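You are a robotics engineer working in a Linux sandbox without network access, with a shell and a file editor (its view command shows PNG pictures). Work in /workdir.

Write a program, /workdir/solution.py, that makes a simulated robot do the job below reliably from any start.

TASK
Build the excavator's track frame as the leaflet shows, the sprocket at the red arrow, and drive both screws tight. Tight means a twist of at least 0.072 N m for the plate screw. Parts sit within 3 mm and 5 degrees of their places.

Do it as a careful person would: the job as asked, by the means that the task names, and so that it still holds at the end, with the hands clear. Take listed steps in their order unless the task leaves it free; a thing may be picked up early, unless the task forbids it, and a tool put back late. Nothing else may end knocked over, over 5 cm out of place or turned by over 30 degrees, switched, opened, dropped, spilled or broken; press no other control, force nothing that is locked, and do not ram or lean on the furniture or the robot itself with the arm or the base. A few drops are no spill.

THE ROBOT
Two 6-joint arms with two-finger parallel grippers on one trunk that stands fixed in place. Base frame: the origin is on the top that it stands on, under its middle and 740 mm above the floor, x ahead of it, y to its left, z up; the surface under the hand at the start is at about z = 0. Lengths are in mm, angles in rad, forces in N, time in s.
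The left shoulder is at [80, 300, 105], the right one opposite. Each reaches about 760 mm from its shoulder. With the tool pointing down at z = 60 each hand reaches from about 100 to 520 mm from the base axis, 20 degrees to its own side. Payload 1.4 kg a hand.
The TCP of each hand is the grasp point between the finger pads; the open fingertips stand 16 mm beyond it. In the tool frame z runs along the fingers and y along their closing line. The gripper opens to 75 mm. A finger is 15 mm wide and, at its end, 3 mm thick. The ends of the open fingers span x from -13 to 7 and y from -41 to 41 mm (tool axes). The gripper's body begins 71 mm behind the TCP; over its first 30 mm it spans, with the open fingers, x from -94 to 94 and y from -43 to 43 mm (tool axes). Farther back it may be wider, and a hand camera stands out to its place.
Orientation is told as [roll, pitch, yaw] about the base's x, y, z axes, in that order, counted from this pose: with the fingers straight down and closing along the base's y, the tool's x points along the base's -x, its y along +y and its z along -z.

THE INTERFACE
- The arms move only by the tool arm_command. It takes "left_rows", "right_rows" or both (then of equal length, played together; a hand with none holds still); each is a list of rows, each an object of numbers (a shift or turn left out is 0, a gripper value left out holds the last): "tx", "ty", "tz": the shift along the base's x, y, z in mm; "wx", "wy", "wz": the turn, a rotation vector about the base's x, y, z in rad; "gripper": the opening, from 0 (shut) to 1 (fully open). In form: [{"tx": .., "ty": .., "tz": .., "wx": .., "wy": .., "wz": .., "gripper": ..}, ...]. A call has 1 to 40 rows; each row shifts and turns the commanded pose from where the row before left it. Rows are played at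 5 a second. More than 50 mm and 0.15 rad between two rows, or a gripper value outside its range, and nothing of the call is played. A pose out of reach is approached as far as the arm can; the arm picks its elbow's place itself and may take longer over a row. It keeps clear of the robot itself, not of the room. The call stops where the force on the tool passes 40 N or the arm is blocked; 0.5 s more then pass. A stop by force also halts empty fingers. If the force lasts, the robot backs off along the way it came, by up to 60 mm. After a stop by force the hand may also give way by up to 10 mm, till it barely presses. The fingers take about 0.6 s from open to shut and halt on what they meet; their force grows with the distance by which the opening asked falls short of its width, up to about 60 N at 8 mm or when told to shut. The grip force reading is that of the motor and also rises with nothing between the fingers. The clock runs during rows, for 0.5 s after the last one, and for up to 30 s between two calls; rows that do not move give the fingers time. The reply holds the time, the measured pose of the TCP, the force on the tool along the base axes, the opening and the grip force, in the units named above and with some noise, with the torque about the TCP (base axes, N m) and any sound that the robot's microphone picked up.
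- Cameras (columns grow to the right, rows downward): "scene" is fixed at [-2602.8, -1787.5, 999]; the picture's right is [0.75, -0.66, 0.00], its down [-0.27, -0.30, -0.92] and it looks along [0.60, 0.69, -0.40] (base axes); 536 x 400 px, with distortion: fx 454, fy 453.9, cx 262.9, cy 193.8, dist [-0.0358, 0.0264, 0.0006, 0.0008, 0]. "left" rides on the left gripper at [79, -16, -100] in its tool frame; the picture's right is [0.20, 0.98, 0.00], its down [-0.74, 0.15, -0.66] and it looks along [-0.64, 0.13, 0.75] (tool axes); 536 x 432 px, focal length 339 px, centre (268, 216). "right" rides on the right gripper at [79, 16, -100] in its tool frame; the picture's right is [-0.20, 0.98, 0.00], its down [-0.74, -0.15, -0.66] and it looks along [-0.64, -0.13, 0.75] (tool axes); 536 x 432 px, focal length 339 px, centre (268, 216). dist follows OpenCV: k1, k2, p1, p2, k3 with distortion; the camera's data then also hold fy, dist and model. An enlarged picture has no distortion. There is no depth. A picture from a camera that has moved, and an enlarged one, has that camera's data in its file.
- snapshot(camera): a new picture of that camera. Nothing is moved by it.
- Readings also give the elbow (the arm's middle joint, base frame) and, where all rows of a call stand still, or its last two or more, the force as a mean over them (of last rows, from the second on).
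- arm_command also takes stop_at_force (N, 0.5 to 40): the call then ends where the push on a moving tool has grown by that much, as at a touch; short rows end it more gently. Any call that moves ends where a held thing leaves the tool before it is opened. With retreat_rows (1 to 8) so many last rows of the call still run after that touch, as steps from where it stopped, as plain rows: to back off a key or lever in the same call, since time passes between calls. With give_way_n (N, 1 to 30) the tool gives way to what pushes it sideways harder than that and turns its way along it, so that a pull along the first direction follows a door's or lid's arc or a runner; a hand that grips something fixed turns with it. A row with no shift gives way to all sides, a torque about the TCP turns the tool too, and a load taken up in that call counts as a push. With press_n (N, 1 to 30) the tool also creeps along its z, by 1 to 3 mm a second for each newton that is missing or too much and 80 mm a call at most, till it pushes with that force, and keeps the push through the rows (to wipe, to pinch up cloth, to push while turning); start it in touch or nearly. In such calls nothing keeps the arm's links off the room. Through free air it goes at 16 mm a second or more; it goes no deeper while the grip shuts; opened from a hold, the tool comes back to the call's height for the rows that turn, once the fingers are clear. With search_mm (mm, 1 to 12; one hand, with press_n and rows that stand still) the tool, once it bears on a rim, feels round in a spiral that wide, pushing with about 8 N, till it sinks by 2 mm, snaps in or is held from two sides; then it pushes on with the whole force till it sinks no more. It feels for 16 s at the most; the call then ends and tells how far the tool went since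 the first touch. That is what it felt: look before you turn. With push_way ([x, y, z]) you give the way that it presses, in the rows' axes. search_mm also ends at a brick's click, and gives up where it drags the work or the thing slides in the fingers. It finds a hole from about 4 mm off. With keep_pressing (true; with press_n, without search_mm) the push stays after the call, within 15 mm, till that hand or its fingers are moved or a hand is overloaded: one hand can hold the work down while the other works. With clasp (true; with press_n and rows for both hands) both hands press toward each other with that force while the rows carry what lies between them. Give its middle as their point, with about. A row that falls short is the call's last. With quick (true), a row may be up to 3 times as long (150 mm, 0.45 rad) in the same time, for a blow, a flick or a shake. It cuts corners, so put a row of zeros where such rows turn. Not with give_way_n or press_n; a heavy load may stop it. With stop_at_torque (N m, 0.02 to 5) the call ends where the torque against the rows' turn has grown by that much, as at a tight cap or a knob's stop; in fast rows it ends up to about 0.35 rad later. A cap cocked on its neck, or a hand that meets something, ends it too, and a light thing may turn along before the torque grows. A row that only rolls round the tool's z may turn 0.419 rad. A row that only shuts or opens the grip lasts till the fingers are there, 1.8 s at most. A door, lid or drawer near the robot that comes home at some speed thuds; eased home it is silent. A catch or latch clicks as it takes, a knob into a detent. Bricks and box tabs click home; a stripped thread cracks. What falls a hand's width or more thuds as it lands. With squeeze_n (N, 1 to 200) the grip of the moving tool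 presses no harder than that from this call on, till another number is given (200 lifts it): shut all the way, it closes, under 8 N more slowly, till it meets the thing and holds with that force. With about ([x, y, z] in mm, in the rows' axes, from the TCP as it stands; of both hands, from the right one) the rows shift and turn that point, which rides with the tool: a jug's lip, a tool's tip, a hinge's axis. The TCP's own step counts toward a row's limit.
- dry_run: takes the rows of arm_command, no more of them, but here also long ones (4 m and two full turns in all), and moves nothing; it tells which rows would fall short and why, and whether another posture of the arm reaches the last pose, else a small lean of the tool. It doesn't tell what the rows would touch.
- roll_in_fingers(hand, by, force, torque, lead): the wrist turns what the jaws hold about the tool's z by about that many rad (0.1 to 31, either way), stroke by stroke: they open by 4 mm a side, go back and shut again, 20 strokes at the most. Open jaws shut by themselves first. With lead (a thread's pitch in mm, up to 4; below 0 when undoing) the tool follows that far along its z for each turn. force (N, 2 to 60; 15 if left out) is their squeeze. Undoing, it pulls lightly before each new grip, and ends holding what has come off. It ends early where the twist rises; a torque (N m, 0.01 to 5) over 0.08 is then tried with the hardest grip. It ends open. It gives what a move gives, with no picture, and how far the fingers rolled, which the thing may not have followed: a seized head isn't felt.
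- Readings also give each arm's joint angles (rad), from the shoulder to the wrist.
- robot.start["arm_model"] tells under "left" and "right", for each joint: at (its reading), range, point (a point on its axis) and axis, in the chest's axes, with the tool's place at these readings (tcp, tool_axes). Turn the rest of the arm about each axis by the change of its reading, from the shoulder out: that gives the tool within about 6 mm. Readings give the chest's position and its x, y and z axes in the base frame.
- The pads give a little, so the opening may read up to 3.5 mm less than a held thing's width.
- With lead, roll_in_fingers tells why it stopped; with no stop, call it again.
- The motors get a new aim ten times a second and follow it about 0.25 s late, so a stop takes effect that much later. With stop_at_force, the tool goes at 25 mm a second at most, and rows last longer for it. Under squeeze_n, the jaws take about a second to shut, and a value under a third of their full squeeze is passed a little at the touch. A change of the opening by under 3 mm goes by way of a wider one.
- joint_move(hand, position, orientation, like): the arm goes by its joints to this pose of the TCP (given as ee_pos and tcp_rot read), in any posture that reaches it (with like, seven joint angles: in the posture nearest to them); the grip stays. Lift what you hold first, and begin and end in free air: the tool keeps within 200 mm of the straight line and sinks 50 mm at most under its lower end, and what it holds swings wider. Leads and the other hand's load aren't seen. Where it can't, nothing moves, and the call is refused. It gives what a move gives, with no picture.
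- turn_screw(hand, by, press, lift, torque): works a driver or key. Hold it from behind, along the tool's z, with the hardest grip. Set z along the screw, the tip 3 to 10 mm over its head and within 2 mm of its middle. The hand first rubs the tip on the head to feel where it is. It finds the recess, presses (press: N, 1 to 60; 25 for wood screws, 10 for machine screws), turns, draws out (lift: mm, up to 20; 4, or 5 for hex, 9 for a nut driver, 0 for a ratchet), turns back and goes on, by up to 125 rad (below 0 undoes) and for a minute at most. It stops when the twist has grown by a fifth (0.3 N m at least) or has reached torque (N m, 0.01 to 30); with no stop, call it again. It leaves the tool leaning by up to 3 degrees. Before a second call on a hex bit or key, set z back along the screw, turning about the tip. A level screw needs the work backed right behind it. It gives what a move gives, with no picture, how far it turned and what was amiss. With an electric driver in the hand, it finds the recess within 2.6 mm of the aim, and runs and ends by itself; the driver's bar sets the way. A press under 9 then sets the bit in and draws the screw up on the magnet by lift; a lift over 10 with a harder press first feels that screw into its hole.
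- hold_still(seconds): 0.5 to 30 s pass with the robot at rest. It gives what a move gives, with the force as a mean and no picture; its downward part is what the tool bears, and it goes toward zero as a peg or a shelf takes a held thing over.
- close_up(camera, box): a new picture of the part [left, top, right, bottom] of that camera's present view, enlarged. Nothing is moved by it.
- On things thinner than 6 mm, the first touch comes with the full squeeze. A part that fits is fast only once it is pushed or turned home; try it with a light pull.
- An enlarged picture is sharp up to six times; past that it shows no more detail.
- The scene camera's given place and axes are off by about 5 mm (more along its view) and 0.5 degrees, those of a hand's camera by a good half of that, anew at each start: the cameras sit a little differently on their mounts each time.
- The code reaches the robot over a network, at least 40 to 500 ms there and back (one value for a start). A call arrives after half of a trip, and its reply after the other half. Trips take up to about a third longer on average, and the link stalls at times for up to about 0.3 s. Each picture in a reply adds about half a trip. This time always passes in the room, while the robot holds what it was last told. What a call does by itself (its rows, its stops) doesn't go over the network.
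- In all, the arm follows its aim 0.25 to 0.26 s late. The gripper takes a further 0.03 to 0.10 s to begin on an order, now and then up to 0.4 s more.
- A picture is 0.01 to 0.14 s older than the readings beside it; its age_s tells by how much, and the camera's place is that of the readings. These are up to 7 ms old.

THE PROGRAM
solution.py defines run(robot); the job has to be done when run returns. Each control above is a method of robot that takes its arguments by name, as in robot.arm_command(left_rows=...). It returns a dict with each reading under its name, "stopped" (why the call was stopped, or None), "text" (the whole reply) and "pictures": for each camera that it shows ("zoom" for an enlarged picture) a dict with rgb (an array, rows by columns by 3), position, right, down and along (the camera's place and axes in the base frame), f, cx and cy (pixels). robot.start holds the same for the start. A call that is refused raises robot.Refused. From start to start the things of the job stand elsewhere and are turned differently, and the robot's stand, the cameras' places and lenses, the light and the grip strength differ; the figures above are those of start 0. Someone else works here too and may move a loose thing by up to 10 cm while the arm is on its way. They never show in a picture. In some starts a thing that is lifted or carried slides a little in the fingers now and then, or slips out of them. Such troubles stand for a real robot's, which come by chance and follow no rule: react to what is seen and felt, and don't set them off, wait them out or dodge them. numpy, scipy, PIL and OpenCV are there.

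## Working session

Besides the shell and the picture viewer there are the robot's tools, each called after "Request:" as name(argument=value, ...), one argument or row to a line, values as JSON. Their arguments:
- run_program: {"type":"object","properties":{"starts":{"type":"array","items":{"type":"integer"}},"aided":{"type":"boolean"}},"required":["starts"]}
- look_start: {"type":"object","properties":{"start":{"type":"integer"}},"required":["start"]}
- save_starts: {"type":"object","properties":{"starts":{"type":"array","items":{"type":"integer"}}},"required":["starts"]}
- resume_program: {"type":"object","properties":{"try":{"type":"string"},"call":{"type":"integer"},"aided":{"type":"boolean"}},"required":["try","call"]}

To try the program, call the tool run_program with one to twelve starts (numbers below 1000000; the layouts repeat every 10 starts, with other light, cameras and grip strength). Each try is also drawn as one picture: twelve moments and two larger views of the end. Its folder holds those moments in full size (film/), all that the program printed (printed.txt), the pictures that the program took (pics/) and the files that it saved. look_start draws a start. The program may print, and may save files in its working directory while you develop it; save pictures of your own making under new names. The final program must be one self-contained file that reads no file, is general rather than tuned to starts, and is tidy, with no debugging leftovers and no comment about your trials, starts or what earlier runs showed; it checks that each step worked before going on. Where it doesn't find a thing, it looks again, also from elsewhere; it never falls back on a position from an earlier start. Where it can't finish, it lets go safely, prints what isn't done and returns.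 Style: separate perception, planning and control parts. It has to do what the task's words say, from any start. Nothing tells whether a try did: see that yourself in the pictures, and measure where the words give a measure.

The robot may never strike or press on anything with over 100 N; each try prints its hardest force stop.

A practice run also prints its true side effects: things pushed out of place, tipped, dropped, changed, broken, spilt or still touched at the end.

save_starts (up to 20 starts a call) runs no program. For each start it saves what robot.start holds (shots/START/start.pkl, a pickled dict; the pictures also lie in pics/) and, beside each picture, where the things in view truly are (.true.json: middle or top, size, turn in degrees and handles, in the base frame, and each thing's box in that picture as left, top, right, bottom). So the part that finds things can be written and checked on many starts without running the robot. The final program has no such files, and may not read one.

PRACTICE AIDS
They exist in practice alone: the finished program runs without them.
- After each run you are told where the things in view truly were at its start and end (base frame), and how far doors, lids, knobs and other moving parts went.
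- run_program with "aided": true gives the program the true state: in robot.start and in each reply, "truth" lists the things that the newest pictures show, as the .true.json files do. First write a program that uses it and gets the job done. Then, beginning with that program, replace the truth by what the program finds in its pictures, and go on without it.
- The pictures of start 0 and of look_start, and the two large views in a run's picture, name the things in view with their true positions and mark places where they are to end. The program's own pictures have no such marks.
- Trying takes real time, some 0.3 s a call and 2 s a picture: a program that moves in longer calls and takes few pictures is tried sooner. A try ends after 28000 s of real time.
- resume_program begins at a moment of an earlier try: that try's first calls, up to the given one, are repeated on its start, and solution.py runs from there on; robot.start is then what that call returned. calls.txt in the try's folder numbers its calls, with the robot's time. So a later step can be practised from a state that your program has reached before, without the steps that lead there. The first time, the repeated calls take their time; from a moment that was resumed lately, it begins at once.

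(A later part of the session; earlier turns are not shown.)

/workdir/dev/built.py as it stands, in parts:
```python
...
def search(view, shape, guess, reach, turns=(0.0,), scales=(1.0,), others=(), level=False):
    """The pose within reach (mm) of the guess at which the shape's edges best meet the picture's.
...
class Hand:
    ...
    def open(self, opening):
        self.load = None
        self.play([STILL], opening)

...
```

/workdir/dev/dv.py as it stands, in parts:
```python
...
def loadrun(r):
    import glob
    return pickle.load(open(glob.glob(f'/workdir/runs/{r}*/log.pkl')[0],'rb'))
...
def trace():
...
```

Request:
run_program(
  starts=[0,1,2,3,4,6,7,8,9,10],
  aided=true,
)

```text
start 0: the program ran to its end; ended at 1043 s after 1082 calls; force stops 0; side effects: none; picture: runs/052_start0/film.png
truly, at the start (base frame, mm): track frame middle [248.0, -177.0, 18.0], turned -95.0 degrees; idler wheel middle [312.0, -535.0, 10.0], turned -172.0 degrees; side plate middle [435.0, -186.0, 16.0], turned -93.0 degrees; plate screw middle [510.0, -309.0, 8.0], turned 112.0 degrees; plate screw middle [495.0, -361.0, 8.0], turned 136.0 degrees; screw block middle [430.0, -395.0, 10.0], turned -90.0 degrees; plate rest middle [435.0, -186.0, 7.0], turned -93.0 degrees; track frame leaflet middle [638.0, -263.0, 133.0], turned -92.0 degrees; electric cross screwdriver middle [470.0, -529.0, 159.0], turned -93.0 degrees; tool block middle [468.0, -571.0, 35.0], turned -93.0 degrees; box of track bolts middle [700.0, 283.0, 29.0], turned -89.0 degrees; cross screwdriver middle [466.0, -612.0, 101.0], turned -93.0 degrees; box of shims middle [708.0, 147.0, 25.0], turned -88.0 degrees
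truly, at the end (base frame, mm): track frame middle [248.0, -178.0, 18.0], turned -95.0 degrees; idler wheel middle [312.0, -535.0, 10.0], turned -172.0 degrees; side plate middle [248.0, -178.0, 31.0], turned -95.0 degrees; plate screw middle [255.0, -215.0, 34.0], turned -59.0 degrees; electric cross screwdriver middle [470.0, -529.0, 159.0], turned -93.0 degrees; way bar (green end pushed in: it drives in; red: o middle [465.0, -529.0, 108.0], slid to 5.0 (shut -5.0, open 5.0); cross screwdriver middle [466.0, -612.0, 101.0], turned -93.0 degrees; electric cross screwdriver shaft middle [470.0, -529.0, 55.0], turned to -0.0 degrees (shut 0.0, open 360.0); screw block middle [430.0, -395.0, 10.0], turned -90.0 degrees; tool block middle [468.0, -571.0, 35.0], turned -93.0 degrees; plate rest middle [435.0, -186.0, 7.0], turned -93.0 degrees
truly, parts that move: way bar (green end pushed in: it drives in; red: o slides from -5 (shut) to 5 (open) mm: 5 at the start, 5 to 5 on the way, 5 at the end; electric cross screwdriver shaft turns from 0 (shut) to 360 (open) degrees: -0 at the start, -0 to -0 on the way, -0 at the end
['0', '1', '3*', '7*', '8*', '10*', '11', '12*', '13']

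start 1: the program ran to its end; ended at 3640 s after 3731 calls; force stops 0; side effects: none; picture: runs/052_start1/film.png
truly, at the start (base frame, mm): track frame middle [286.0, -166.0, 18.0], turned -48.0 degrees; idler wheel middle [367.0, -391.0, 10.0], turned 122.0 degrees; track roller middle [502.0, -364.0, 12.0], turned -162.0 degrees; side plate middle [393.0, -31.0, 16.0], turned -55.0 degrees; plate screw middle [545.0, -101.0, 8.0], turned -57.0 degrees; plate screw middle [465.0, -228.0, 8.0], turned 77.0 degrees; box of shims middle [326.0, 393.0, 25.0], turned -43.0 degrees; screw block middle [513.0, -187.0, 10.0], turned -45.0 degrees; box of track bolts middle [225.0, 483.0, 29.0], turned -44.0 degrees; way bar (green end pushed in: it drives in; red: o middle [637.0, -254.0, 108.0], slid to 5.0 (shut -5.0, open 5.0); electric cross screwdriver middle [640.0, -250.0, 159.0], turned -28.0 degrees; electric cross screwdriver shaft middle [640.0, -249.0, 55.0], turned to -0.0 degrees (shut 0.0, open 360.0); tool block middle [677.0, -268.0, 35.0], turned -28.0 degrees; cross screwdriver middle [714.0, -287.0, 101.0], turned -28.0 degrees; track frame leaflet middle [571.0, 96.0, 133.0], turned -44.0 degrees
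truly, at the end (base frame, mm): track frame middle [282.0, -192.0, 18.0], turned -57.0 degrees; axle bush middle [308.0, -298.0, 8.0], turned -37.0 degrees; idler wheel middle [347.0, -296.0, 18.0], turned 71.0 degrees; track roller middle [302.0, -261.0, 17.0], turned -16.0 degrees; track roller middle [277.0, -223.0, 17.0], turned -111.0 degrees; track roller middle [335.0, -255.0, 17.0], turned -124.0 degrees; carrier roller middle [240.0, 49.0, 12.0], turned -27.0 degrees; carrier roller middle [263.0, -122.0, 17.0], turned -142.0 degrees; side plate middle [282.0, -192.0, 31.0], turned -57.0 degrees; plate screw middle [310.0, -217.0, 34.0], turned 166.0 degrees; plate screw middle [275.0, -161.0, 34.0], turned 101.0 degrees; box of track bolts middle [225.0, 483.0, 29.0], turned -44.0 degrees; box of shims middle [326.0, 393.0, 25.0], turned -43.0 degrees
truly, parts that move: way bar (green end pushed in: it drives in; red: o slides from -5 (shut) to 5 (open) mm: 5 at the start, 5 to 5 on the way, 5 at the end; electric cross screwdriver shaft turns from 0 (shut) to 360 (open) degrees: -0 at the start, -0 to -0 on the way, -0 at the end
['0', '2*', '4*', '7*', '8*', '9', '11', '12', '13*']

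start 2: the program ran to its end; ended at 2762 s after 2560 calls; force stops 0; side effects: none; picture: runs/052_start2/film.png
truly, at the start (base frame, mm): track frame middle [301.0, -142.0, 18.0], turned 141.0 degrees; axle bush middle [282.0, 185.0, 12.0], turned 131.0 degrees; idler wheel middle [571.0, -475.0, 10.0], turned 10.0 degrees; track roller middle [320.0, -441.0, 12.0], turned 144.0 degrees; track roller middle [374.0, -396.0, 12.0], turned -57.0 degrees; side plate middle [355.0, -63.0, 16.0], turned -45.0 degrees; plate screw middle [449.0, -193.0, 8.0], turned 60.0 degrees; box of shims middle [326.0, 393.0, 25.0], turned -43.0 degrees; screw block middle [513.0, -187.0, 10.0], turned -45.0 degrees; box of track bolts middle [225.0, 483.0, 29.0], turned -44.0 degrees; way bar (green end pushed in: it drives in; red: o middle [628.0, -284.0, 108.0], slid to 5.0 (shut -5.0, open 5.0); electric cross screwdriver middle [629.0, -280.0, 159.0], turned -19.0 degrees; electric cross screwdriver shaft middle [629.0, -279.0, 55.0], turned to -0.0 degrees (shut 0.0, open 360.0); tool block middle [669.0, -292.0, 35.0], turned -19.0 degrees; cross screwdriver middle [708.0, -306.0, 101.0], turned -19.0 degrees; track frame leaflet middle [610.0, 49.0, 133.0], turned -45.0 degrees
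truly, at the end (base frame, mm): track frame middle [298.0, -177.0, 18.0], turned 131.0 degrees; drive sprocket middle [380.0, -268.0, 18.0], turned 117.0 degrees; idler wheel middle [571.0, -475.0, 10.0], turned 10.0 degrees; track roller middle [359.0, -216.0, 17.0], turned -72.0 degrees; track roller middle [329.0, -181.0, 17.0], turned -109.0 degrees; track roller middle [336.0, -269.0, 15.0], turned 138.0 degrees; carrier roller middle [152.0, -239.0, 12.0], turned 47.0 degrees; side plate middle [298.0, -177.0, 31.0], turned 131.0 degrees; plate screw middle [266.0, -157.0, 34.0], turned 67.0 degrees; plate screw middle [310.0, -207.0, 34.0], turned 21.0 degrees; box of track bolts middle [225.0, 483.0, 29.0], turned -44.0 degrees; box of shims middle [326.0, 393.0, 25.0], turned -43.0 degrees
truly, parts that move: way bar (green end pushed in: it drives in; red: o slides from -5 (shut) to 5 (open) mm: 5 at the start, 5 to 5 on the way, 5 at the end; electric cross screwdriver shaft turns from 0 (shut) to 360 (open) degrees: -0 at the start, -0 to -0 on the way, -0 at the end
['0', '1*', '3*', '5*', '6*', '9', '11', '12*', '13']

start 3: the program ran to its end; ended at 1909 s after 2489 calls; force stops 0; side effects: none; picture: runs/052_start3/film.png
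truly, at the start (base frame, mm): track frame middle [165.0, -121.0, 18.0], turned 178.0 degrees; axle bush middle [425.0, 212.0, 12.0], turned 149.0 degrees; idler wheel middle [245.0, -333.0, 10.0], turned -88.0 degrees; track roller middle [453.0, 110.0, 12.0], turned -39.0 degrees; side plate middle [443.0, -76.0, 16.0], turned -84.0 degrees; plate screw middle [482.0, -324.0, 20.0], turned -88.0 degrees; screw block middle [482.0, -304.0, 10.0], turned -88.0 degrees; way bar (green end pushed in: it drives in; red: o middle [502.0, -423.0, 108.0], slid to 5.0 (shut -5.0, open 5.0); electric cross screwdriver middle [506.0, -421.0, 159.0], turned -73.0 degrees; tool block middle [520.0, -461.0, 35.0], turned -73.0 degrees; cross screwdriver middle [532.0, -500.0, 101.0], turned -73.0 degrees; box of track bolts middle [700.0, 383.0, 29.0], turned -89.0 degrees; box of shims middle [708.0, 247.0, 25.0], turned -88.0 degrees; track frame leaflet middle [664.0, -97.0, 133.0], turned -86.0 degrees
truly, at the end (base frame, mm): track frame middle [167.0, -118.0, 18.0], turned 174.0 degrees; idler wheel middle [46.0, -104.0, 18.0], turned -54.0 degrees; track roller middle [453.0, 110.0, 12.0], turned -39.0 degrees; side plate middle [167.0, -118.0, 31.0], turned 174.0 degrees; plate screw middle [196.0, -131.0, 34.0], turned 144.0 degrees; electric cross screwdriver middle [506.0, -421.0, 159.0], turned -73.0 degrees; way bar (green end pushed in: it drives in; red: o middle [502.0, -423.0, 108.0], slid to 5.0 (shut -5.0, open 5.0); cross screwdriver middle [532.0, -500.0, 101.0], turned -73.0 degrees; electric cross screwdriver shaft middle [507.0, -421.0, 55.0], turned to -0.0 degrees (shut 0.0, open 360.0); tool block middle [520.0, -461.0, 35.0], turned -73.0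 degrees; screw block middle [482.0, -305.0, 10.0], turned -88.0 degrees
truly, parts that move: way bar (green end pushed in: it drives in; red: o slides from -5 (shut) to 5 (open) mm: 5 at the start, 5 to 5 on the way, 5 at the end; electric cross screwdriver shaft turns from 0 (shut) to 360 (open) degrees: -0 at the start, -0 to -0 on the way, -0 at the end
['0', '2', '4*', '6*', '8*', '10*', '11', '12', '13* FAIL']

start 4: the program ran to its end; ended at 2482 s after 2699 calls; force stops 0; side effects: none; picture: runs/052_start4/film.png
truly, at the start (base frame, mm): track frame middle [286.0, -125.0, 18.0], turned -86.0 degrees; idler wheel middle [160.0, -406.0, 10.0], turned -133.0 degrees; track roller middle [502.0, 137.0, 12.0], turned 169.0 degrees; track roller middle [373.0, -136.0, 12.0], turned 15.0 degrees; side plate middle [445.0, -31.0, 16.0], turned -89.0 degrees; plate screw middle [502.0, -187.0, 8.0], turned -64.0 degrees; plate screw middle [370.0, -253.0, 8.0], turned 21.0 degrees; screw block middle [430.0, -295.0, 10.0], turned -90.0 degrees; way bar (green end pushed in: it drives in; red: o middle [422.0, -425.0, 108.0], slid to 5.0 (shut -5.0, open 5.0); electric cross screwdriver middle [427.0, -427.0, 159.0], turned -109.0 degrees; electric cross screwdriver shaft middle [427.0, -427.0, 55.0], turned to -0.0 degrees (shut 0.0, open 360.0); tool block middle [414.0, -467.0, 35.0], turned -109.0 degrees; cross screwdriver middle [401.0, -506.0, 101.0], turned -109.0 degrees; box of track bolts middle [700.0, 383.0, 29.0], turned -89.0 degrees; box of shims middle [708.0, 247.0, 25.0], turned -88.0 degrees; track frame leaflet middle [647.0, -58.0, 133.0], turned -88.0 degrees
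truly, at the end (base frame, mm): track frame middle [287.0, -129.0, 18.0], turned -86.0 degrees; idler wheel middle [160.0, -406.0, 10.0], turned -133.0 degrees; track roller middle [268.0, -153.0, 17.0], turned 114.0 degrees; side plate middle [288.0, -129.0, 31.0], turned -86.0 degrees; plate screw middle [300.0, -164.0, 34.0], turned -138.0 degrees; electric cross screwdriver middle [427.0, -427.0, 159.0], turned -109.0 degrees; cross screwdriver middle [401.0, -506.0, 101.0], turned -109.0 degrees; way bar (green end pushed in: it drives in; red: o middle [422.0, -425.0, 108.0], slid to 5.0 (shut -5.0, open 5.0); electric cross screwdriver shaft middle [427.0, -427.0, 55.0], turned to -0.0 degrees (shut 0.0, open 360.0); tool block middle [414.0, -467.0, 35.0], turned -109.0 degrees; screw block middle [430.0, -295.0, 10.0], turned -90.0 degrees
truly, parts that move: way bar (green end pushed in: it drives in; red: o slides from -5 (shut) to 5 (open) mm: 5 at the start, 5 to 5 on the way, 5 at the end; electric cross screwdriver shaft turns from 0 (shut) to 360 (open) degrees: -0 at the start, -0 to -0 on the way, -0 at the end
['0', '1*', '3', '5*', '7*', '10*', '11', '12*', '13']

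start 6: the program ran to its end; ended at 2192 s after 2217 calls; force stops 0; side effects: none; picture: runs/052_start6/film.png
truly, at the start (base frame, mm): track frame middle [218.0, -154.0, 18.0], turned 162.0 degrees; axle bush middle [442.0, 271.0, 12.0], turned 84.0 degrees; drive sprocket middle [188.0, -20.0, 10.0], turned -5.0 degrees; idler wheel middle [404.0, -470.0, 10.0], turned -37.0 degrees; side plate middle [409.0, -37.0, 16.0], turned -93.0 degrees; plate screw middle [430.0, -268.0, 20.0], turned -98.0 degrees; plate screw middle [477.0, -241.0, 8.0], turned 90.0 degrees; screw block middle [428.0, -288.0, 10.0], turned -98.0 degrees; way bar (green end pushed in: it drives in; red: o middle [549.0, -359.0, 108.0], slid to 5.0 (shut -5.0, open 5.0); electric cross screwdriver middle [553.0, -360.0, 159.0], turned -108.0 degrees; electric cross screwdriver shaft middle [554.0, -360.0, 55.0], turned to -0.0 degrees (shut 0.0, open 360.0); cross screwdriver middle [529.0, -440.0, 101.0], turned -108.0 degrees; tool block middle [541.0, -400.0, 35.0], turned -108.0 degrees; box of shims middle [708.0, 297.0, 25.0], turned -88.0 degrees; box of track bolts middle [700.0, 433.0, 29.0], turned -89.0 degrees; track frame leaflet middle [662.0, -30.0, 133.0], turned -88.0 degrees
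truly, at the end (base frame, mm): track frame middle [218.0, -154.0, 18.0], turned 162.0 degrees; drive sprocket middle [174.0, -23.0, 10.0], turned -4.0 degrees; idler wheel middle [103.0, -115.0, 18.0], turned -167.0 degrees; track roller middle [134.0, -29.0, 12.0], turned -82.0 degrees; track roller middle [159.0, -113.0, 17.0], turned -118.0 degrees; track roller middle [290.0, -156.0, 17.0], turned 17.0 degrees; carrier roller middle [278.0, -196.0, 17.0], turned -24.0 degrees; carrier roller middle [251.0, 11.0, 8.0], turned -140.0 degrees; side plate middle [218.0, -154.0, 31.0], turned 162.0 degrees; cross screwdriver middle [529.0, -440.0, 101.0], turned -108.0 degrees; electric cross screwdriver middle [553.0, -360.0, 159.0], turned -108.0 degrees; screw block middle [428.0, -288.0, 10.0], turned -98.0 degrees; tool block middle [541.0, -400.0, 35.0], turned -108.0 degrees
truly, parts that move: way bar (green end pushed in: it drives in; red: o slides from -5 (shut) to 5 (open) mm: 5 at the start, 5 to 5 on the way, 5 at the end; electric cross screwdriver shaft turns from 0 (shut) to 360 (open) degrees: -0 at the start, -0 to -0 on the way, -0 at the end
['0', '2*', '4', '5*', '8*', '9*', '11', '12', '13* FAIL']

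start 7: the program ran to its end; ended at 3232 s after 3655 calls; force stops 0; side effects: none; picture: runs/052_start7/film.png
truly, at the start (base frame, mm): track frame middle [287.0, -234.0, 18.0], turned -104.0 degrees; idler wheel middle [140.0, -491.0, 10.0], turned -134.0 degrees; carrier roller middle [374.0, -203.0, 12.0], turned 67.0 degrees; side plate middle [427.0, -185.0, 16.0], turned -90.0 degrees; plate screw middle [482.0, -304.0, 8.0], turned 100.0 degrees; plate screw middle [502.0, -330.0, 8.0], turned -45.0 degrees; screw block middle [430.0, -395.0, 10.0], turned -90.0 degrees; plate rest middle [427.0, -185.0, 7.0], turned -90.0 degrees; track frame leaflet middle [668.0, -263.0, 133.0], turned -92.0 degrees; electric cross screwdriver middle [498.0, -555.0, 159.0], turned -112.0 degrees; box of track bolts middle [700.0, 283.0, 29.0], turned -89.0 degrees; tool block middle [483.0, -595.0, 35.0], turned -112.0 degrees; cross screwdriver middle [467.0, -633.0, 101.0], turned -112.0 degrees; box of shims middle [708.0, 147.0, 25.0], turned -88.0 degrees
truly, at the end (base frame, mm): track frame middle [216.0, -215.0, 18.0], turned -147.0 degrees; axle bush middle [113.0, -280.0, 17.0], turned -170.0 degrees; axle bush middle [199.0, -364.0, 8.0], turned 60.0 degrees; idler wheel middle [141.0, -264.0, 15.0], turned 172.0 degrees; track roller middle [263.0, -160.0, 17.0], turned -69.0 degrees; track roller middle [358.0, -82.0, 12.0], turned 76.0 degrees; track roller middle [147.0, -234.0, 36.0], turned -6.0 degrees; track roller middle [397.0, -366.0, 12.0], turned -21.0 degrees; carrier roller middle [286.0, -195.0, 17.0], turned 117.0 degrees; carrier roller middle [374.0, -203.0, 12.0], turned 67.0 degrees; side plate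 middle [223.0, -224.0, 35.0], turned -141.0 degrees; electric cross screwdriver middle [498.0, -555.0, 159.0], turned -112.0 degrees; way bar (green end pushed in: it drives in; red: o middle [493.0, -554.0, 108.0], slid to 5.0 (shut -5.0, open 5.0); cross screwdriver middle [467.0, -633.0, 101.0], turned -112.0 degrees; screw block middle [433.0, -395.0, 10.0], turned -93.0 degrees; electric cross screwdriver shaft middle [498.0, -555.0, 55.0], turned to -0.0 degrees (shut 0.0, open 360.0)
truly, parts that move: way bar (green end pushed in: it drives in; red: o slides from -5 (shut) to 5 (open) mm: 5 at the start, 5 to 5 on the way, 5 at the end; electric cross screwdriver shaft turns from 0 (shut) to 360 (open) degrees: -0 at the start, -0 to -0 on the way, -0 at the end
['0', '2*', '4* FAIL', '5', '8* FAIL', '9*', '11 FAIL']

start 8: the program ran to its end; ended at 1492 s after 1560 calls; force stops 0; side effects: none; picture: runs/052_start8/film.png
truly, at the start (base frame, mm): track frame middle [327.0, -184.0, 18.0], turned 134.0 degrees; idler wheel middle [224.0, -236.0, 10.0], turned -29.0 degrees; track roller middle [577.0, -385.0, 12.0], turned -164.0 degrees; track roller middle [522.0, -367.0, 12.0], turned 62.0 degrees; side plate middle [338.0, -10.0, 16.0], turned -45.0 degrees; plate screw middle [395.0, -164.0, 8.0], turned 152.0 degrees; plate screw middle [472.0, -248.0, 8.0], turned 40.0 degrees; box of shims middle [326.0, 393.0, 25.0], turned -43.0 degrees; screw block middle [513.0, -187.0, 10.0], turned -45.0 degrees; box of track bolts middle [225.0, 483.0, 29.0], turned -44.0 degrees; way bar (green end pushed in: it drives in; red: o middle [649.0, -253.0, 108.0], slid to 5.0 (shut -5.0, open 5.0); electric cross screwdriver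 middle [652.0, -250.0, 159.0], turned -46.0 degrees; electric cross screwdriver shaft middle [653.0, -249.0, 55.0], turned to -0.0 degrees (shut 0.0, open 360.0); tool block middle [682.0, -279.0, 35.0], turned -46.0 degrees; cross screwdriver middle [711.0, -309.0, 101.0], turned -46.0 degrees; track frame leaflet middle [510.0, 48.0, 133.0], turned -51.0 degrees
truly, at the end (base frame, mm): track frame middle [327.0, -184.0, 18.0], turned 134.0 degrees; axle bush middle [273.0, -114.0, 17.0], turned 94.0 degrees; idler wheel middle [244.0, -95.0, 18.0], turned 177.0 degrees; track roller middle [358.0, -187.0, 17.0], turned 119.0 degrees; track roller middle [294.0, -120.0, 17.0], turned 81.0 degrees; track roller middle [235.0, -166.0, 12.0], turned 117.0 degrees; carrier roller middle [174.0, -131.0, 12.0], turned 143.0 degrees; carrier roller middle [360.0, -249.0, 17.0], turned -166.0 degrees; side plate middle [327.0, -184.0, 31.0], turned 134.0 degrees; plate screw middle [340.0, -213.0, 34.0], turned 148.0 degrees; plate screw middle [295.0, -165.0, 34.0], turned -79.0 degrees; box of track bolts middle [225.0, 483.0, 29.0], turned -44.0 degrees; box of shims middle [326.0, 393.0, 25.0], turned -43.0 degrees
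truly, parts that move: way bar (green end pushed in: it drives in; red: o slides from -5 (shut) to 5 (open) mm: 5 at the start, 5 to 5 on the way, 5 at the end; electric cross screwdriver shaft turns from 0 (shut) to 360 (open) degrees: -0 at the start, -0 to -0 on the way, -0 at the end
['0', '2*', '4*', '6', '8*', '9*', '11', '12', '13*']

start 9: the program ran to its end; ended at 1417 s after 1609 calls; force stops 0; side effects: none; picture: runs/052_start9/film.png
truly, at the start (base frame, mm): track frame middle [272.0, -118.0, 18.0], turned 125.0 degrees; idler wheel middle [240.0, -368.0, 10.0], turned 5.0 degrees; track roller middle [381.0, -311.0, 12.0], turned 87.0 degrees; carrier roller middle [526.0, -351.0, 12.0], turned -80.0 degrees; side plate middle [371.0, 8.0, 16.0], turned -47.0 degrees; plate screw middle [539.0, -103.0, 8.0], turned 75.0 degrees; box of shims middle [326.0, 393.0, 25.0], turned -43.0 degrees; screw block middle [513.0, -187.0, 10.0], turned -45.0 degrees; electric cross screwdriver middle [646.0, -293.0, 159.0], turned -15.0 degrees; box of track bolts middle [225.0, 483.0, 29.0], turned -44.0 degrees; electric cross screwdriver shaft middle [646.0, -293.0, 55.0], turned to -0.0 degrees (shut 0.0, open 360.0); tool block middle [687.0, -303.0, 35.0], turned -15.0 degrees; track frame leaflet middle [524.0, 92.0, 133.0], turned -43.0 degrees; cross screwdriver middle [727.0, -314.0, 101.0], turned -15.0 degrees
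truly, at the end (base frame, mm): track frame middle [272.0, -118.0, 18.0], turned 125.0 degrees; axle bush middle [203.0, -17.0, 17.0], turned 111.0 degrees; drive sprocket middle [117.0, 23.0, 10.0], turned 7.0 degrees; idler wheel middle [221.0, -45.0, 15.0], turned -28.0 degrees; track roller middle [302.0, -125.0, 17.0], turned 125.0 degrees; side plate middle [272.0, -118.0, 31.0], turned 125.0 degrees; plate screw middle [243.0, -94.0, 34.0], turned -94.0 degrees; box of track bolts middle [225.0, 483.0, 29.0], turned -44.0 degrees; box of shims middle [326.0, 393.0, 25.0], turned -43.0 degrees
truly, parts that move: electric cross screwdriver shaft turns from 0 (shut) to 360 (open) degrees: -0 at the start, -0 to -0 on the way, -0 at the end; way bar (green end pushed in: it drives in; red: o slides from -5 (shut) to 5 (open) mm: 5 at the start, 5 to 5 on the way, 5 at the end
['0', '2*', '4* FAIL', '6', '7*', '9*', '11', '12', '13*']

start 10: the program ran to its end; ended at 4864 s after 3324 calls; force stops 0; side effects: none; picture: runs/052_start10/film.png
truly, at the start (base frame, mm): track frame middle [248.0, -177.0, 18.0], turned -95.0 degrees; idler wheel middle [312.0, -535.0, 10.0], turned -172.0 degrees; side plate middle [435.0, -186.0, 16.0], turned -93.0 degrees; plate screw middle [510.0, -309.0, 8.0], turned 112.0 degrees; plate screw middle [495.0, -361.0, 8.0], turned 136.0 degrees; screw block middle [430.0, -395.0, 10.0], turned -90.0 degrees; plate rest middle [435.0, -186.0, 7.0], turned -93.0 degrees; track frame leaflet middle [638.0, -263.0, 133.0], turned -92.0 degrees; electric cross screwdriver middle [470.0, -529.0, 159.0], turned -93.0 degrees; tool block middle [468.0, -571.0, 35.0], turned -93.0 degrees;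 box of track bolts middle [700.0, 283.0, 29.0], turned -89.0 degrees; cross screwdriver middle [466.0, -612.0, 101.0], turned -93.0 degrees; box of shims middle [708.0, 147.0, 25.0], turned -88.0 degrees
truly, at the end (base frame, mm): track frame middle [246.0, -178.0, 18.0], turned -94.0 degrees; axle bush middle [252.0, -56.0, 17.0], turned -152.0 degrees; axle bush middle [217.0, -61.0, 12.0], turned -6.0 degrees; drive sprocket middle [251.0, -56.0, 18.0], turned 150.0 degrees; idler wheel middle [312.0, -535.0, 10.0], turned -172.0 degrees; track roller middle [226.0, -154.0, 17.0], turned -109.0 degrees; track roller middle [223.0, -200.0, 17.0], turned -120.0 degrees; side plate middle [246.0, -178.0, 31.0], turned -94.0 degrees; electric cross screwdriver middle [470.0, -529.0, 159.0], turned -93.0 degrees; way bar (green end pushed in: it drives in; red: o middle [465.0, -529.0, 108.0], slid to 5.0 (shut -5.0, open 5.0); cross screwdriver middle [466.0, -612.0, 101.0], turned -93.0 degrees; electric cross screwdriver shaft middle [470.0, -529.0, 55.0], turned to -0.0 degrees (shut 0.0, open 360.0); screw block middle [430.0, -395.0, 10.0], turned -90.0 degrees; tool block middle [468.0, -571.0, 35.0], turned -93.0 degrees; plate rest middle [434.0, -186.0, 7.0], turned -93.0 degrees
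truly, parts that move: way bar (green end pushed in: it drives in; red: o slides from -5 (shut) to 5 (open) mm: 5 at the start, 5 to 5 on the way, 5 at the end; electric cross screwdriver shaft turns from 0 (shut) to 360 (open) degrees: -0 at the start, -0 to -0 on the way, -0 at the end
['0', '1*', '3* FAIL', '6*', '7', '9*', '11', '12*', '13 FAIL']
```

```bash
cd /workdir/runs; cat > ../dev/brief.py <<'E'
import sys,re
run,step=sys.argv[1],sys.argv[2]; on=False; n=0
for l in open(f'/workdir/runs/{run}/trace.txt'):
    if '== ' in l: on=f'== {step} ' in l
    if not on or 'identify none' in l or 'identify_stray none' in l or 'would_pass' in l or 'learn' in l: continue
    if len(sys.argv)>4 and not re.search(sys.argv[4],l): continue
    l=re.sub(r'pick q \[.*?\] |put q \[.*?\] ','',l); l=re.sub(r' +',' ',l.strip())
    print(l[:150]); n+=1
    if n>=int(sys.argv[3]): break
E
for s in 0 1 2 3 4 6 7 8 9 10; do echo -n "start $s: "; awk '/== /{sub(/.*== /,""); k=$1} /Setback/{c[k]++} END{for(i in c) printf "%s:%d ", i, c[i]; print ""}' 052_start$s/trace.txt; done; python ../dev/brief.py 052_start3 13 30 'Setback|stray|route|INJ'; python ../dev/brief.py 052_start6 13 30 'Setback|stray|route|INJ'; python ../dev/brief.py 052_start10 13 30 'Setback|stray|route|INJ'
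```

```text
start 0: 3:1 7:1 8:1 10:1 12:1 
start 1: 2:1 4:3 7:3 8:2 13:2 
start 2: 1:1 3:1 5:3 6:1 12:1 13:2 
start 3: 4:3 6:2 8:1 10:1 13:4 
start 4: 1:1 5:2 7:4 10:1 12:1 
start 6: 2:1 5:1 8:2 9:1 13:4 
start 7: 2:3 4:3 8:6 9:2 11:6 
start 8: 2:1 4:1 8:4 9:1 13:1 
start 9: 2:1 4:3 7:2 9:1 13:1 
start 10: 1:1 3:6 6:1 9:1 12:1 13:2 
route DIRECT 16 right [ 482. -324. 20.] lies False yaw 72 gap 9 merit 16+16 tilt 0.00 gap 6 at [ 129. -124. 54.]
Setback in setting screw 2: the plate screw isn't where it was seen
route DIRECT 15 right [ 482. -324. 20.] lies False yaw -3 gap 10 merit 17+14 tilt 0.15 gap 7 at [ 129. -127. 54.]
INJECTED DROP over plate screw [ 151. -103. 65.]
Setback in setting screw 2: the held thing left the tool
Setback in setting screw 2: no plate screw is to be seen
Setback in setting screw 2: no plate screw is to be seen
route DIRECT 17 right [ 430. -266. 20.] lies False yaw 5 gap 8 merit 18+17 tilt 0.00 gap 7 at [ 180. -153. 55.]
INJECTED DROP over plate screw [ 220. -180. 65.]
Setback in setting screw 2: the held thing left the tool
shoving_route none
route none
Setback in setting screw 2: no plate screw is to be seen
route DIRECT 9 right [391. -95. 8.] lies False yaw 32 gap 2 merit 7+16 tilt 0.00 gap 6 at [ 180. -152. 54.]
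Setback in setting screw 2: the plate screw isn't where it was seen
Setback in setting screw 2: no plate screw is to be seen
Setback in setting screw 2: no plate screw is to be seen
Setback in setting screw 2: no plate screw is to be seen
```

```bash
cd /workdir/runs; python ../dev/brief.py 052_start3 13 14;  echo; python ../dev/brief.py 052_start6 13 16; echo; python ../dev/brief.py 052_start10 12 50 'Setback|stray|route|INJ|identify';  python ../dev/brief.py 052_start10 13 6; cd ../dev; cat > t_truth.py <<'E'
from dv import *
d=loadrun(sys.argv[1]); last=None
for k,p in enumerate(d['pics']):
    if int(sys.argv[3])<=k<=int(sys.argv[4]):
        s=sorted((tuple(np.round(t['centre']).tolist()),tuple(t['foot_top_z'])) for t in p['truth'] or [] if t['name']==sys.argv[2])
        if s and s!=last: print(k,p['tag'],s); last=s
E
```

```text
== 13 setting screw 2 call 2001 sim 1455.0 real 2313
route DIRECT 16 right [ 482. -324. 20.] lies False yaw 72 gap 9 merit 16+16 tilt 0.00 gap 6 at [ 129. -124. 54.]
[252] fit_lying plate screw [ 481.9 -322.5 11.2] lean 0.1 yaw 0.0 share 0.66 n 87
[253] fit_lying plate screw [ 482.5 -322.9 10.4] lean 0.1 yaw -0.0 share 0.54 n 73
Setback in setting screw 2: the plate screw isn't where it was seen
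[254] find_again [ 166.2 -118.2 29.1] lean 2.2 yaw 174.3
[260] identify plate screw [ 482.1 -324.2 11.8] lean 0.0 yaw 0.0 ev 0.65
[261] identify plate screw [ 482.1 -324.2 11.9] lean 0.0 yaw -0.0 ev 0.67
route DIRECT 15 right [ 482. -324. 20.] lies False yaw -3 gap 10 merit 17+14 tilt 0.15 gap 7 at [ 129. -127. 54.]
[265] fit_lying plate screw [ 482.2 -322.6 11.5] lean 0.1 yaw -0.0 share 0.66 n 89
[266] fit_lying plate screw [ 482.7 -322.6 10.9] lean 0.2 yaw -0.0 share 0.57 n 77
lower left -0.5 miss [ 0.6 -0.1 0.5] F 1.1
grip opening 7.8
INJECTED DROP over plate screw [ 151. -103. 65.]

== 13 setting screw 2 call 1268 sim 1254.6 real 1664
route DIRECT 17 right [ 430. -266. 20.] lies False yaw 5 gap 8 merit 18+17 tilt 0.00 gap 7 at [ 180. -153. 55.]
[285] fit_lying plate screw [ 430.4 -268.2 11.5] lean 0.2 yaw 0.0 share 0.67 n 89
[286] fit_lying plate screw [ 430.9 -268.4 10.3] lean 0.1 yaw 0.1 share 0.57 n 77
lower left 0.2 miss [ 0.3 -0. -0.2] F 1.2
grip opening 7.8
INJECTED DROP over plate screw [ 220. -180. 65.]
Setback in setting screw 2: the held thing left the tool
[287] find_again [ 217.2 -154.1 29.1] lean 2.1 yaw 162.0
shoving_route none
route none
Setback in setting screw 2: no plate screw is to be seen
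[428] find_again [ 217.7 -154.1 28.7] lean 2.1 yaw 161.9
[429][430] identify drive sprocket [173.8 -22.3 0.3] lean 0.0 yaw -4.5 ev 0.92
[434] identify track roller [121.7 -29.9 12.1] lean 90.0 yaw 4.9 ev 0.88
[435] identify carrier roller [258.2 2.3 8.1] lean 90.1 yaw -51.5 ev 0.88

route DIRECT 17 right [ 494. -362. 7.] lies False yaw -113 gap 15 merit 18+17 tilt 0.00 gap 8 at [ 257. -150. 56.]
INJECTED DROP over plate screw [ 244. -159. 67.]
Setback in setting screw 1: the held thing left the tool
[698] identify axle bush [216.4 -60.5 0. ] lean 0.2 yaw 0.0 ev 0.68
route DIRECT 16 right [ 509. -310. 7.] lies False yaw -121 gap 17 merit 18+15 tilt 0.00 gap 8 at [ 257. -150. 55.]
== 13 setting screw 2 call 2657 sim 3874.8 real 3998
[753] identify axle bush [216.5 -60.8 -0.1] lean 0.2 yaw 0.0 ev 0.69
[787][788] identify axle bush [217. -61.2 0.4] lean 0.2 yaw -0.0 ev 0.72
Setback in setting screw 2: no plate screw is to be seen
[888] find_again [ 244.6 -179.4 29.5] lean 1.5 yaw -93.7
[892] identify track roller [284.3 167.9 -0.1] lean 0.1 yaw 0.0 ev 0.23
```

```bash
cd /workdir; ls; ls runs | tail -20; wc -l src/*; cat solution.py | head -30
```

```text
dev
pics
runs
shots
solution.py
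src
start0
051_start54
051_start55
051_start56
051_start57
051_start58
051_start59
051_start60
051_start61
051_start62
052_start0
052_start1
052_start10
052_start2
052_start3
052_start4
052_start6
052_start7
052_start8
052_start9
ck_l5.pkl
      0 src/__pycache__
    133 src/a_geometry.py
    318 src/b_shapes.py
    149 src/c_arm.py
    295 src/d_fit.py
    252 src/e_scene.py
    428 src/f_plan.py
    256 src/g_hand.py
    313 src/h_bench.py
    583 src/i_job.py
   2727 total
import sys; sys.path.insert(0,'/workdir/dev')
from dv import *
def run(robot): droptest(robot)wc: src/__pycache__: Is a directory
```

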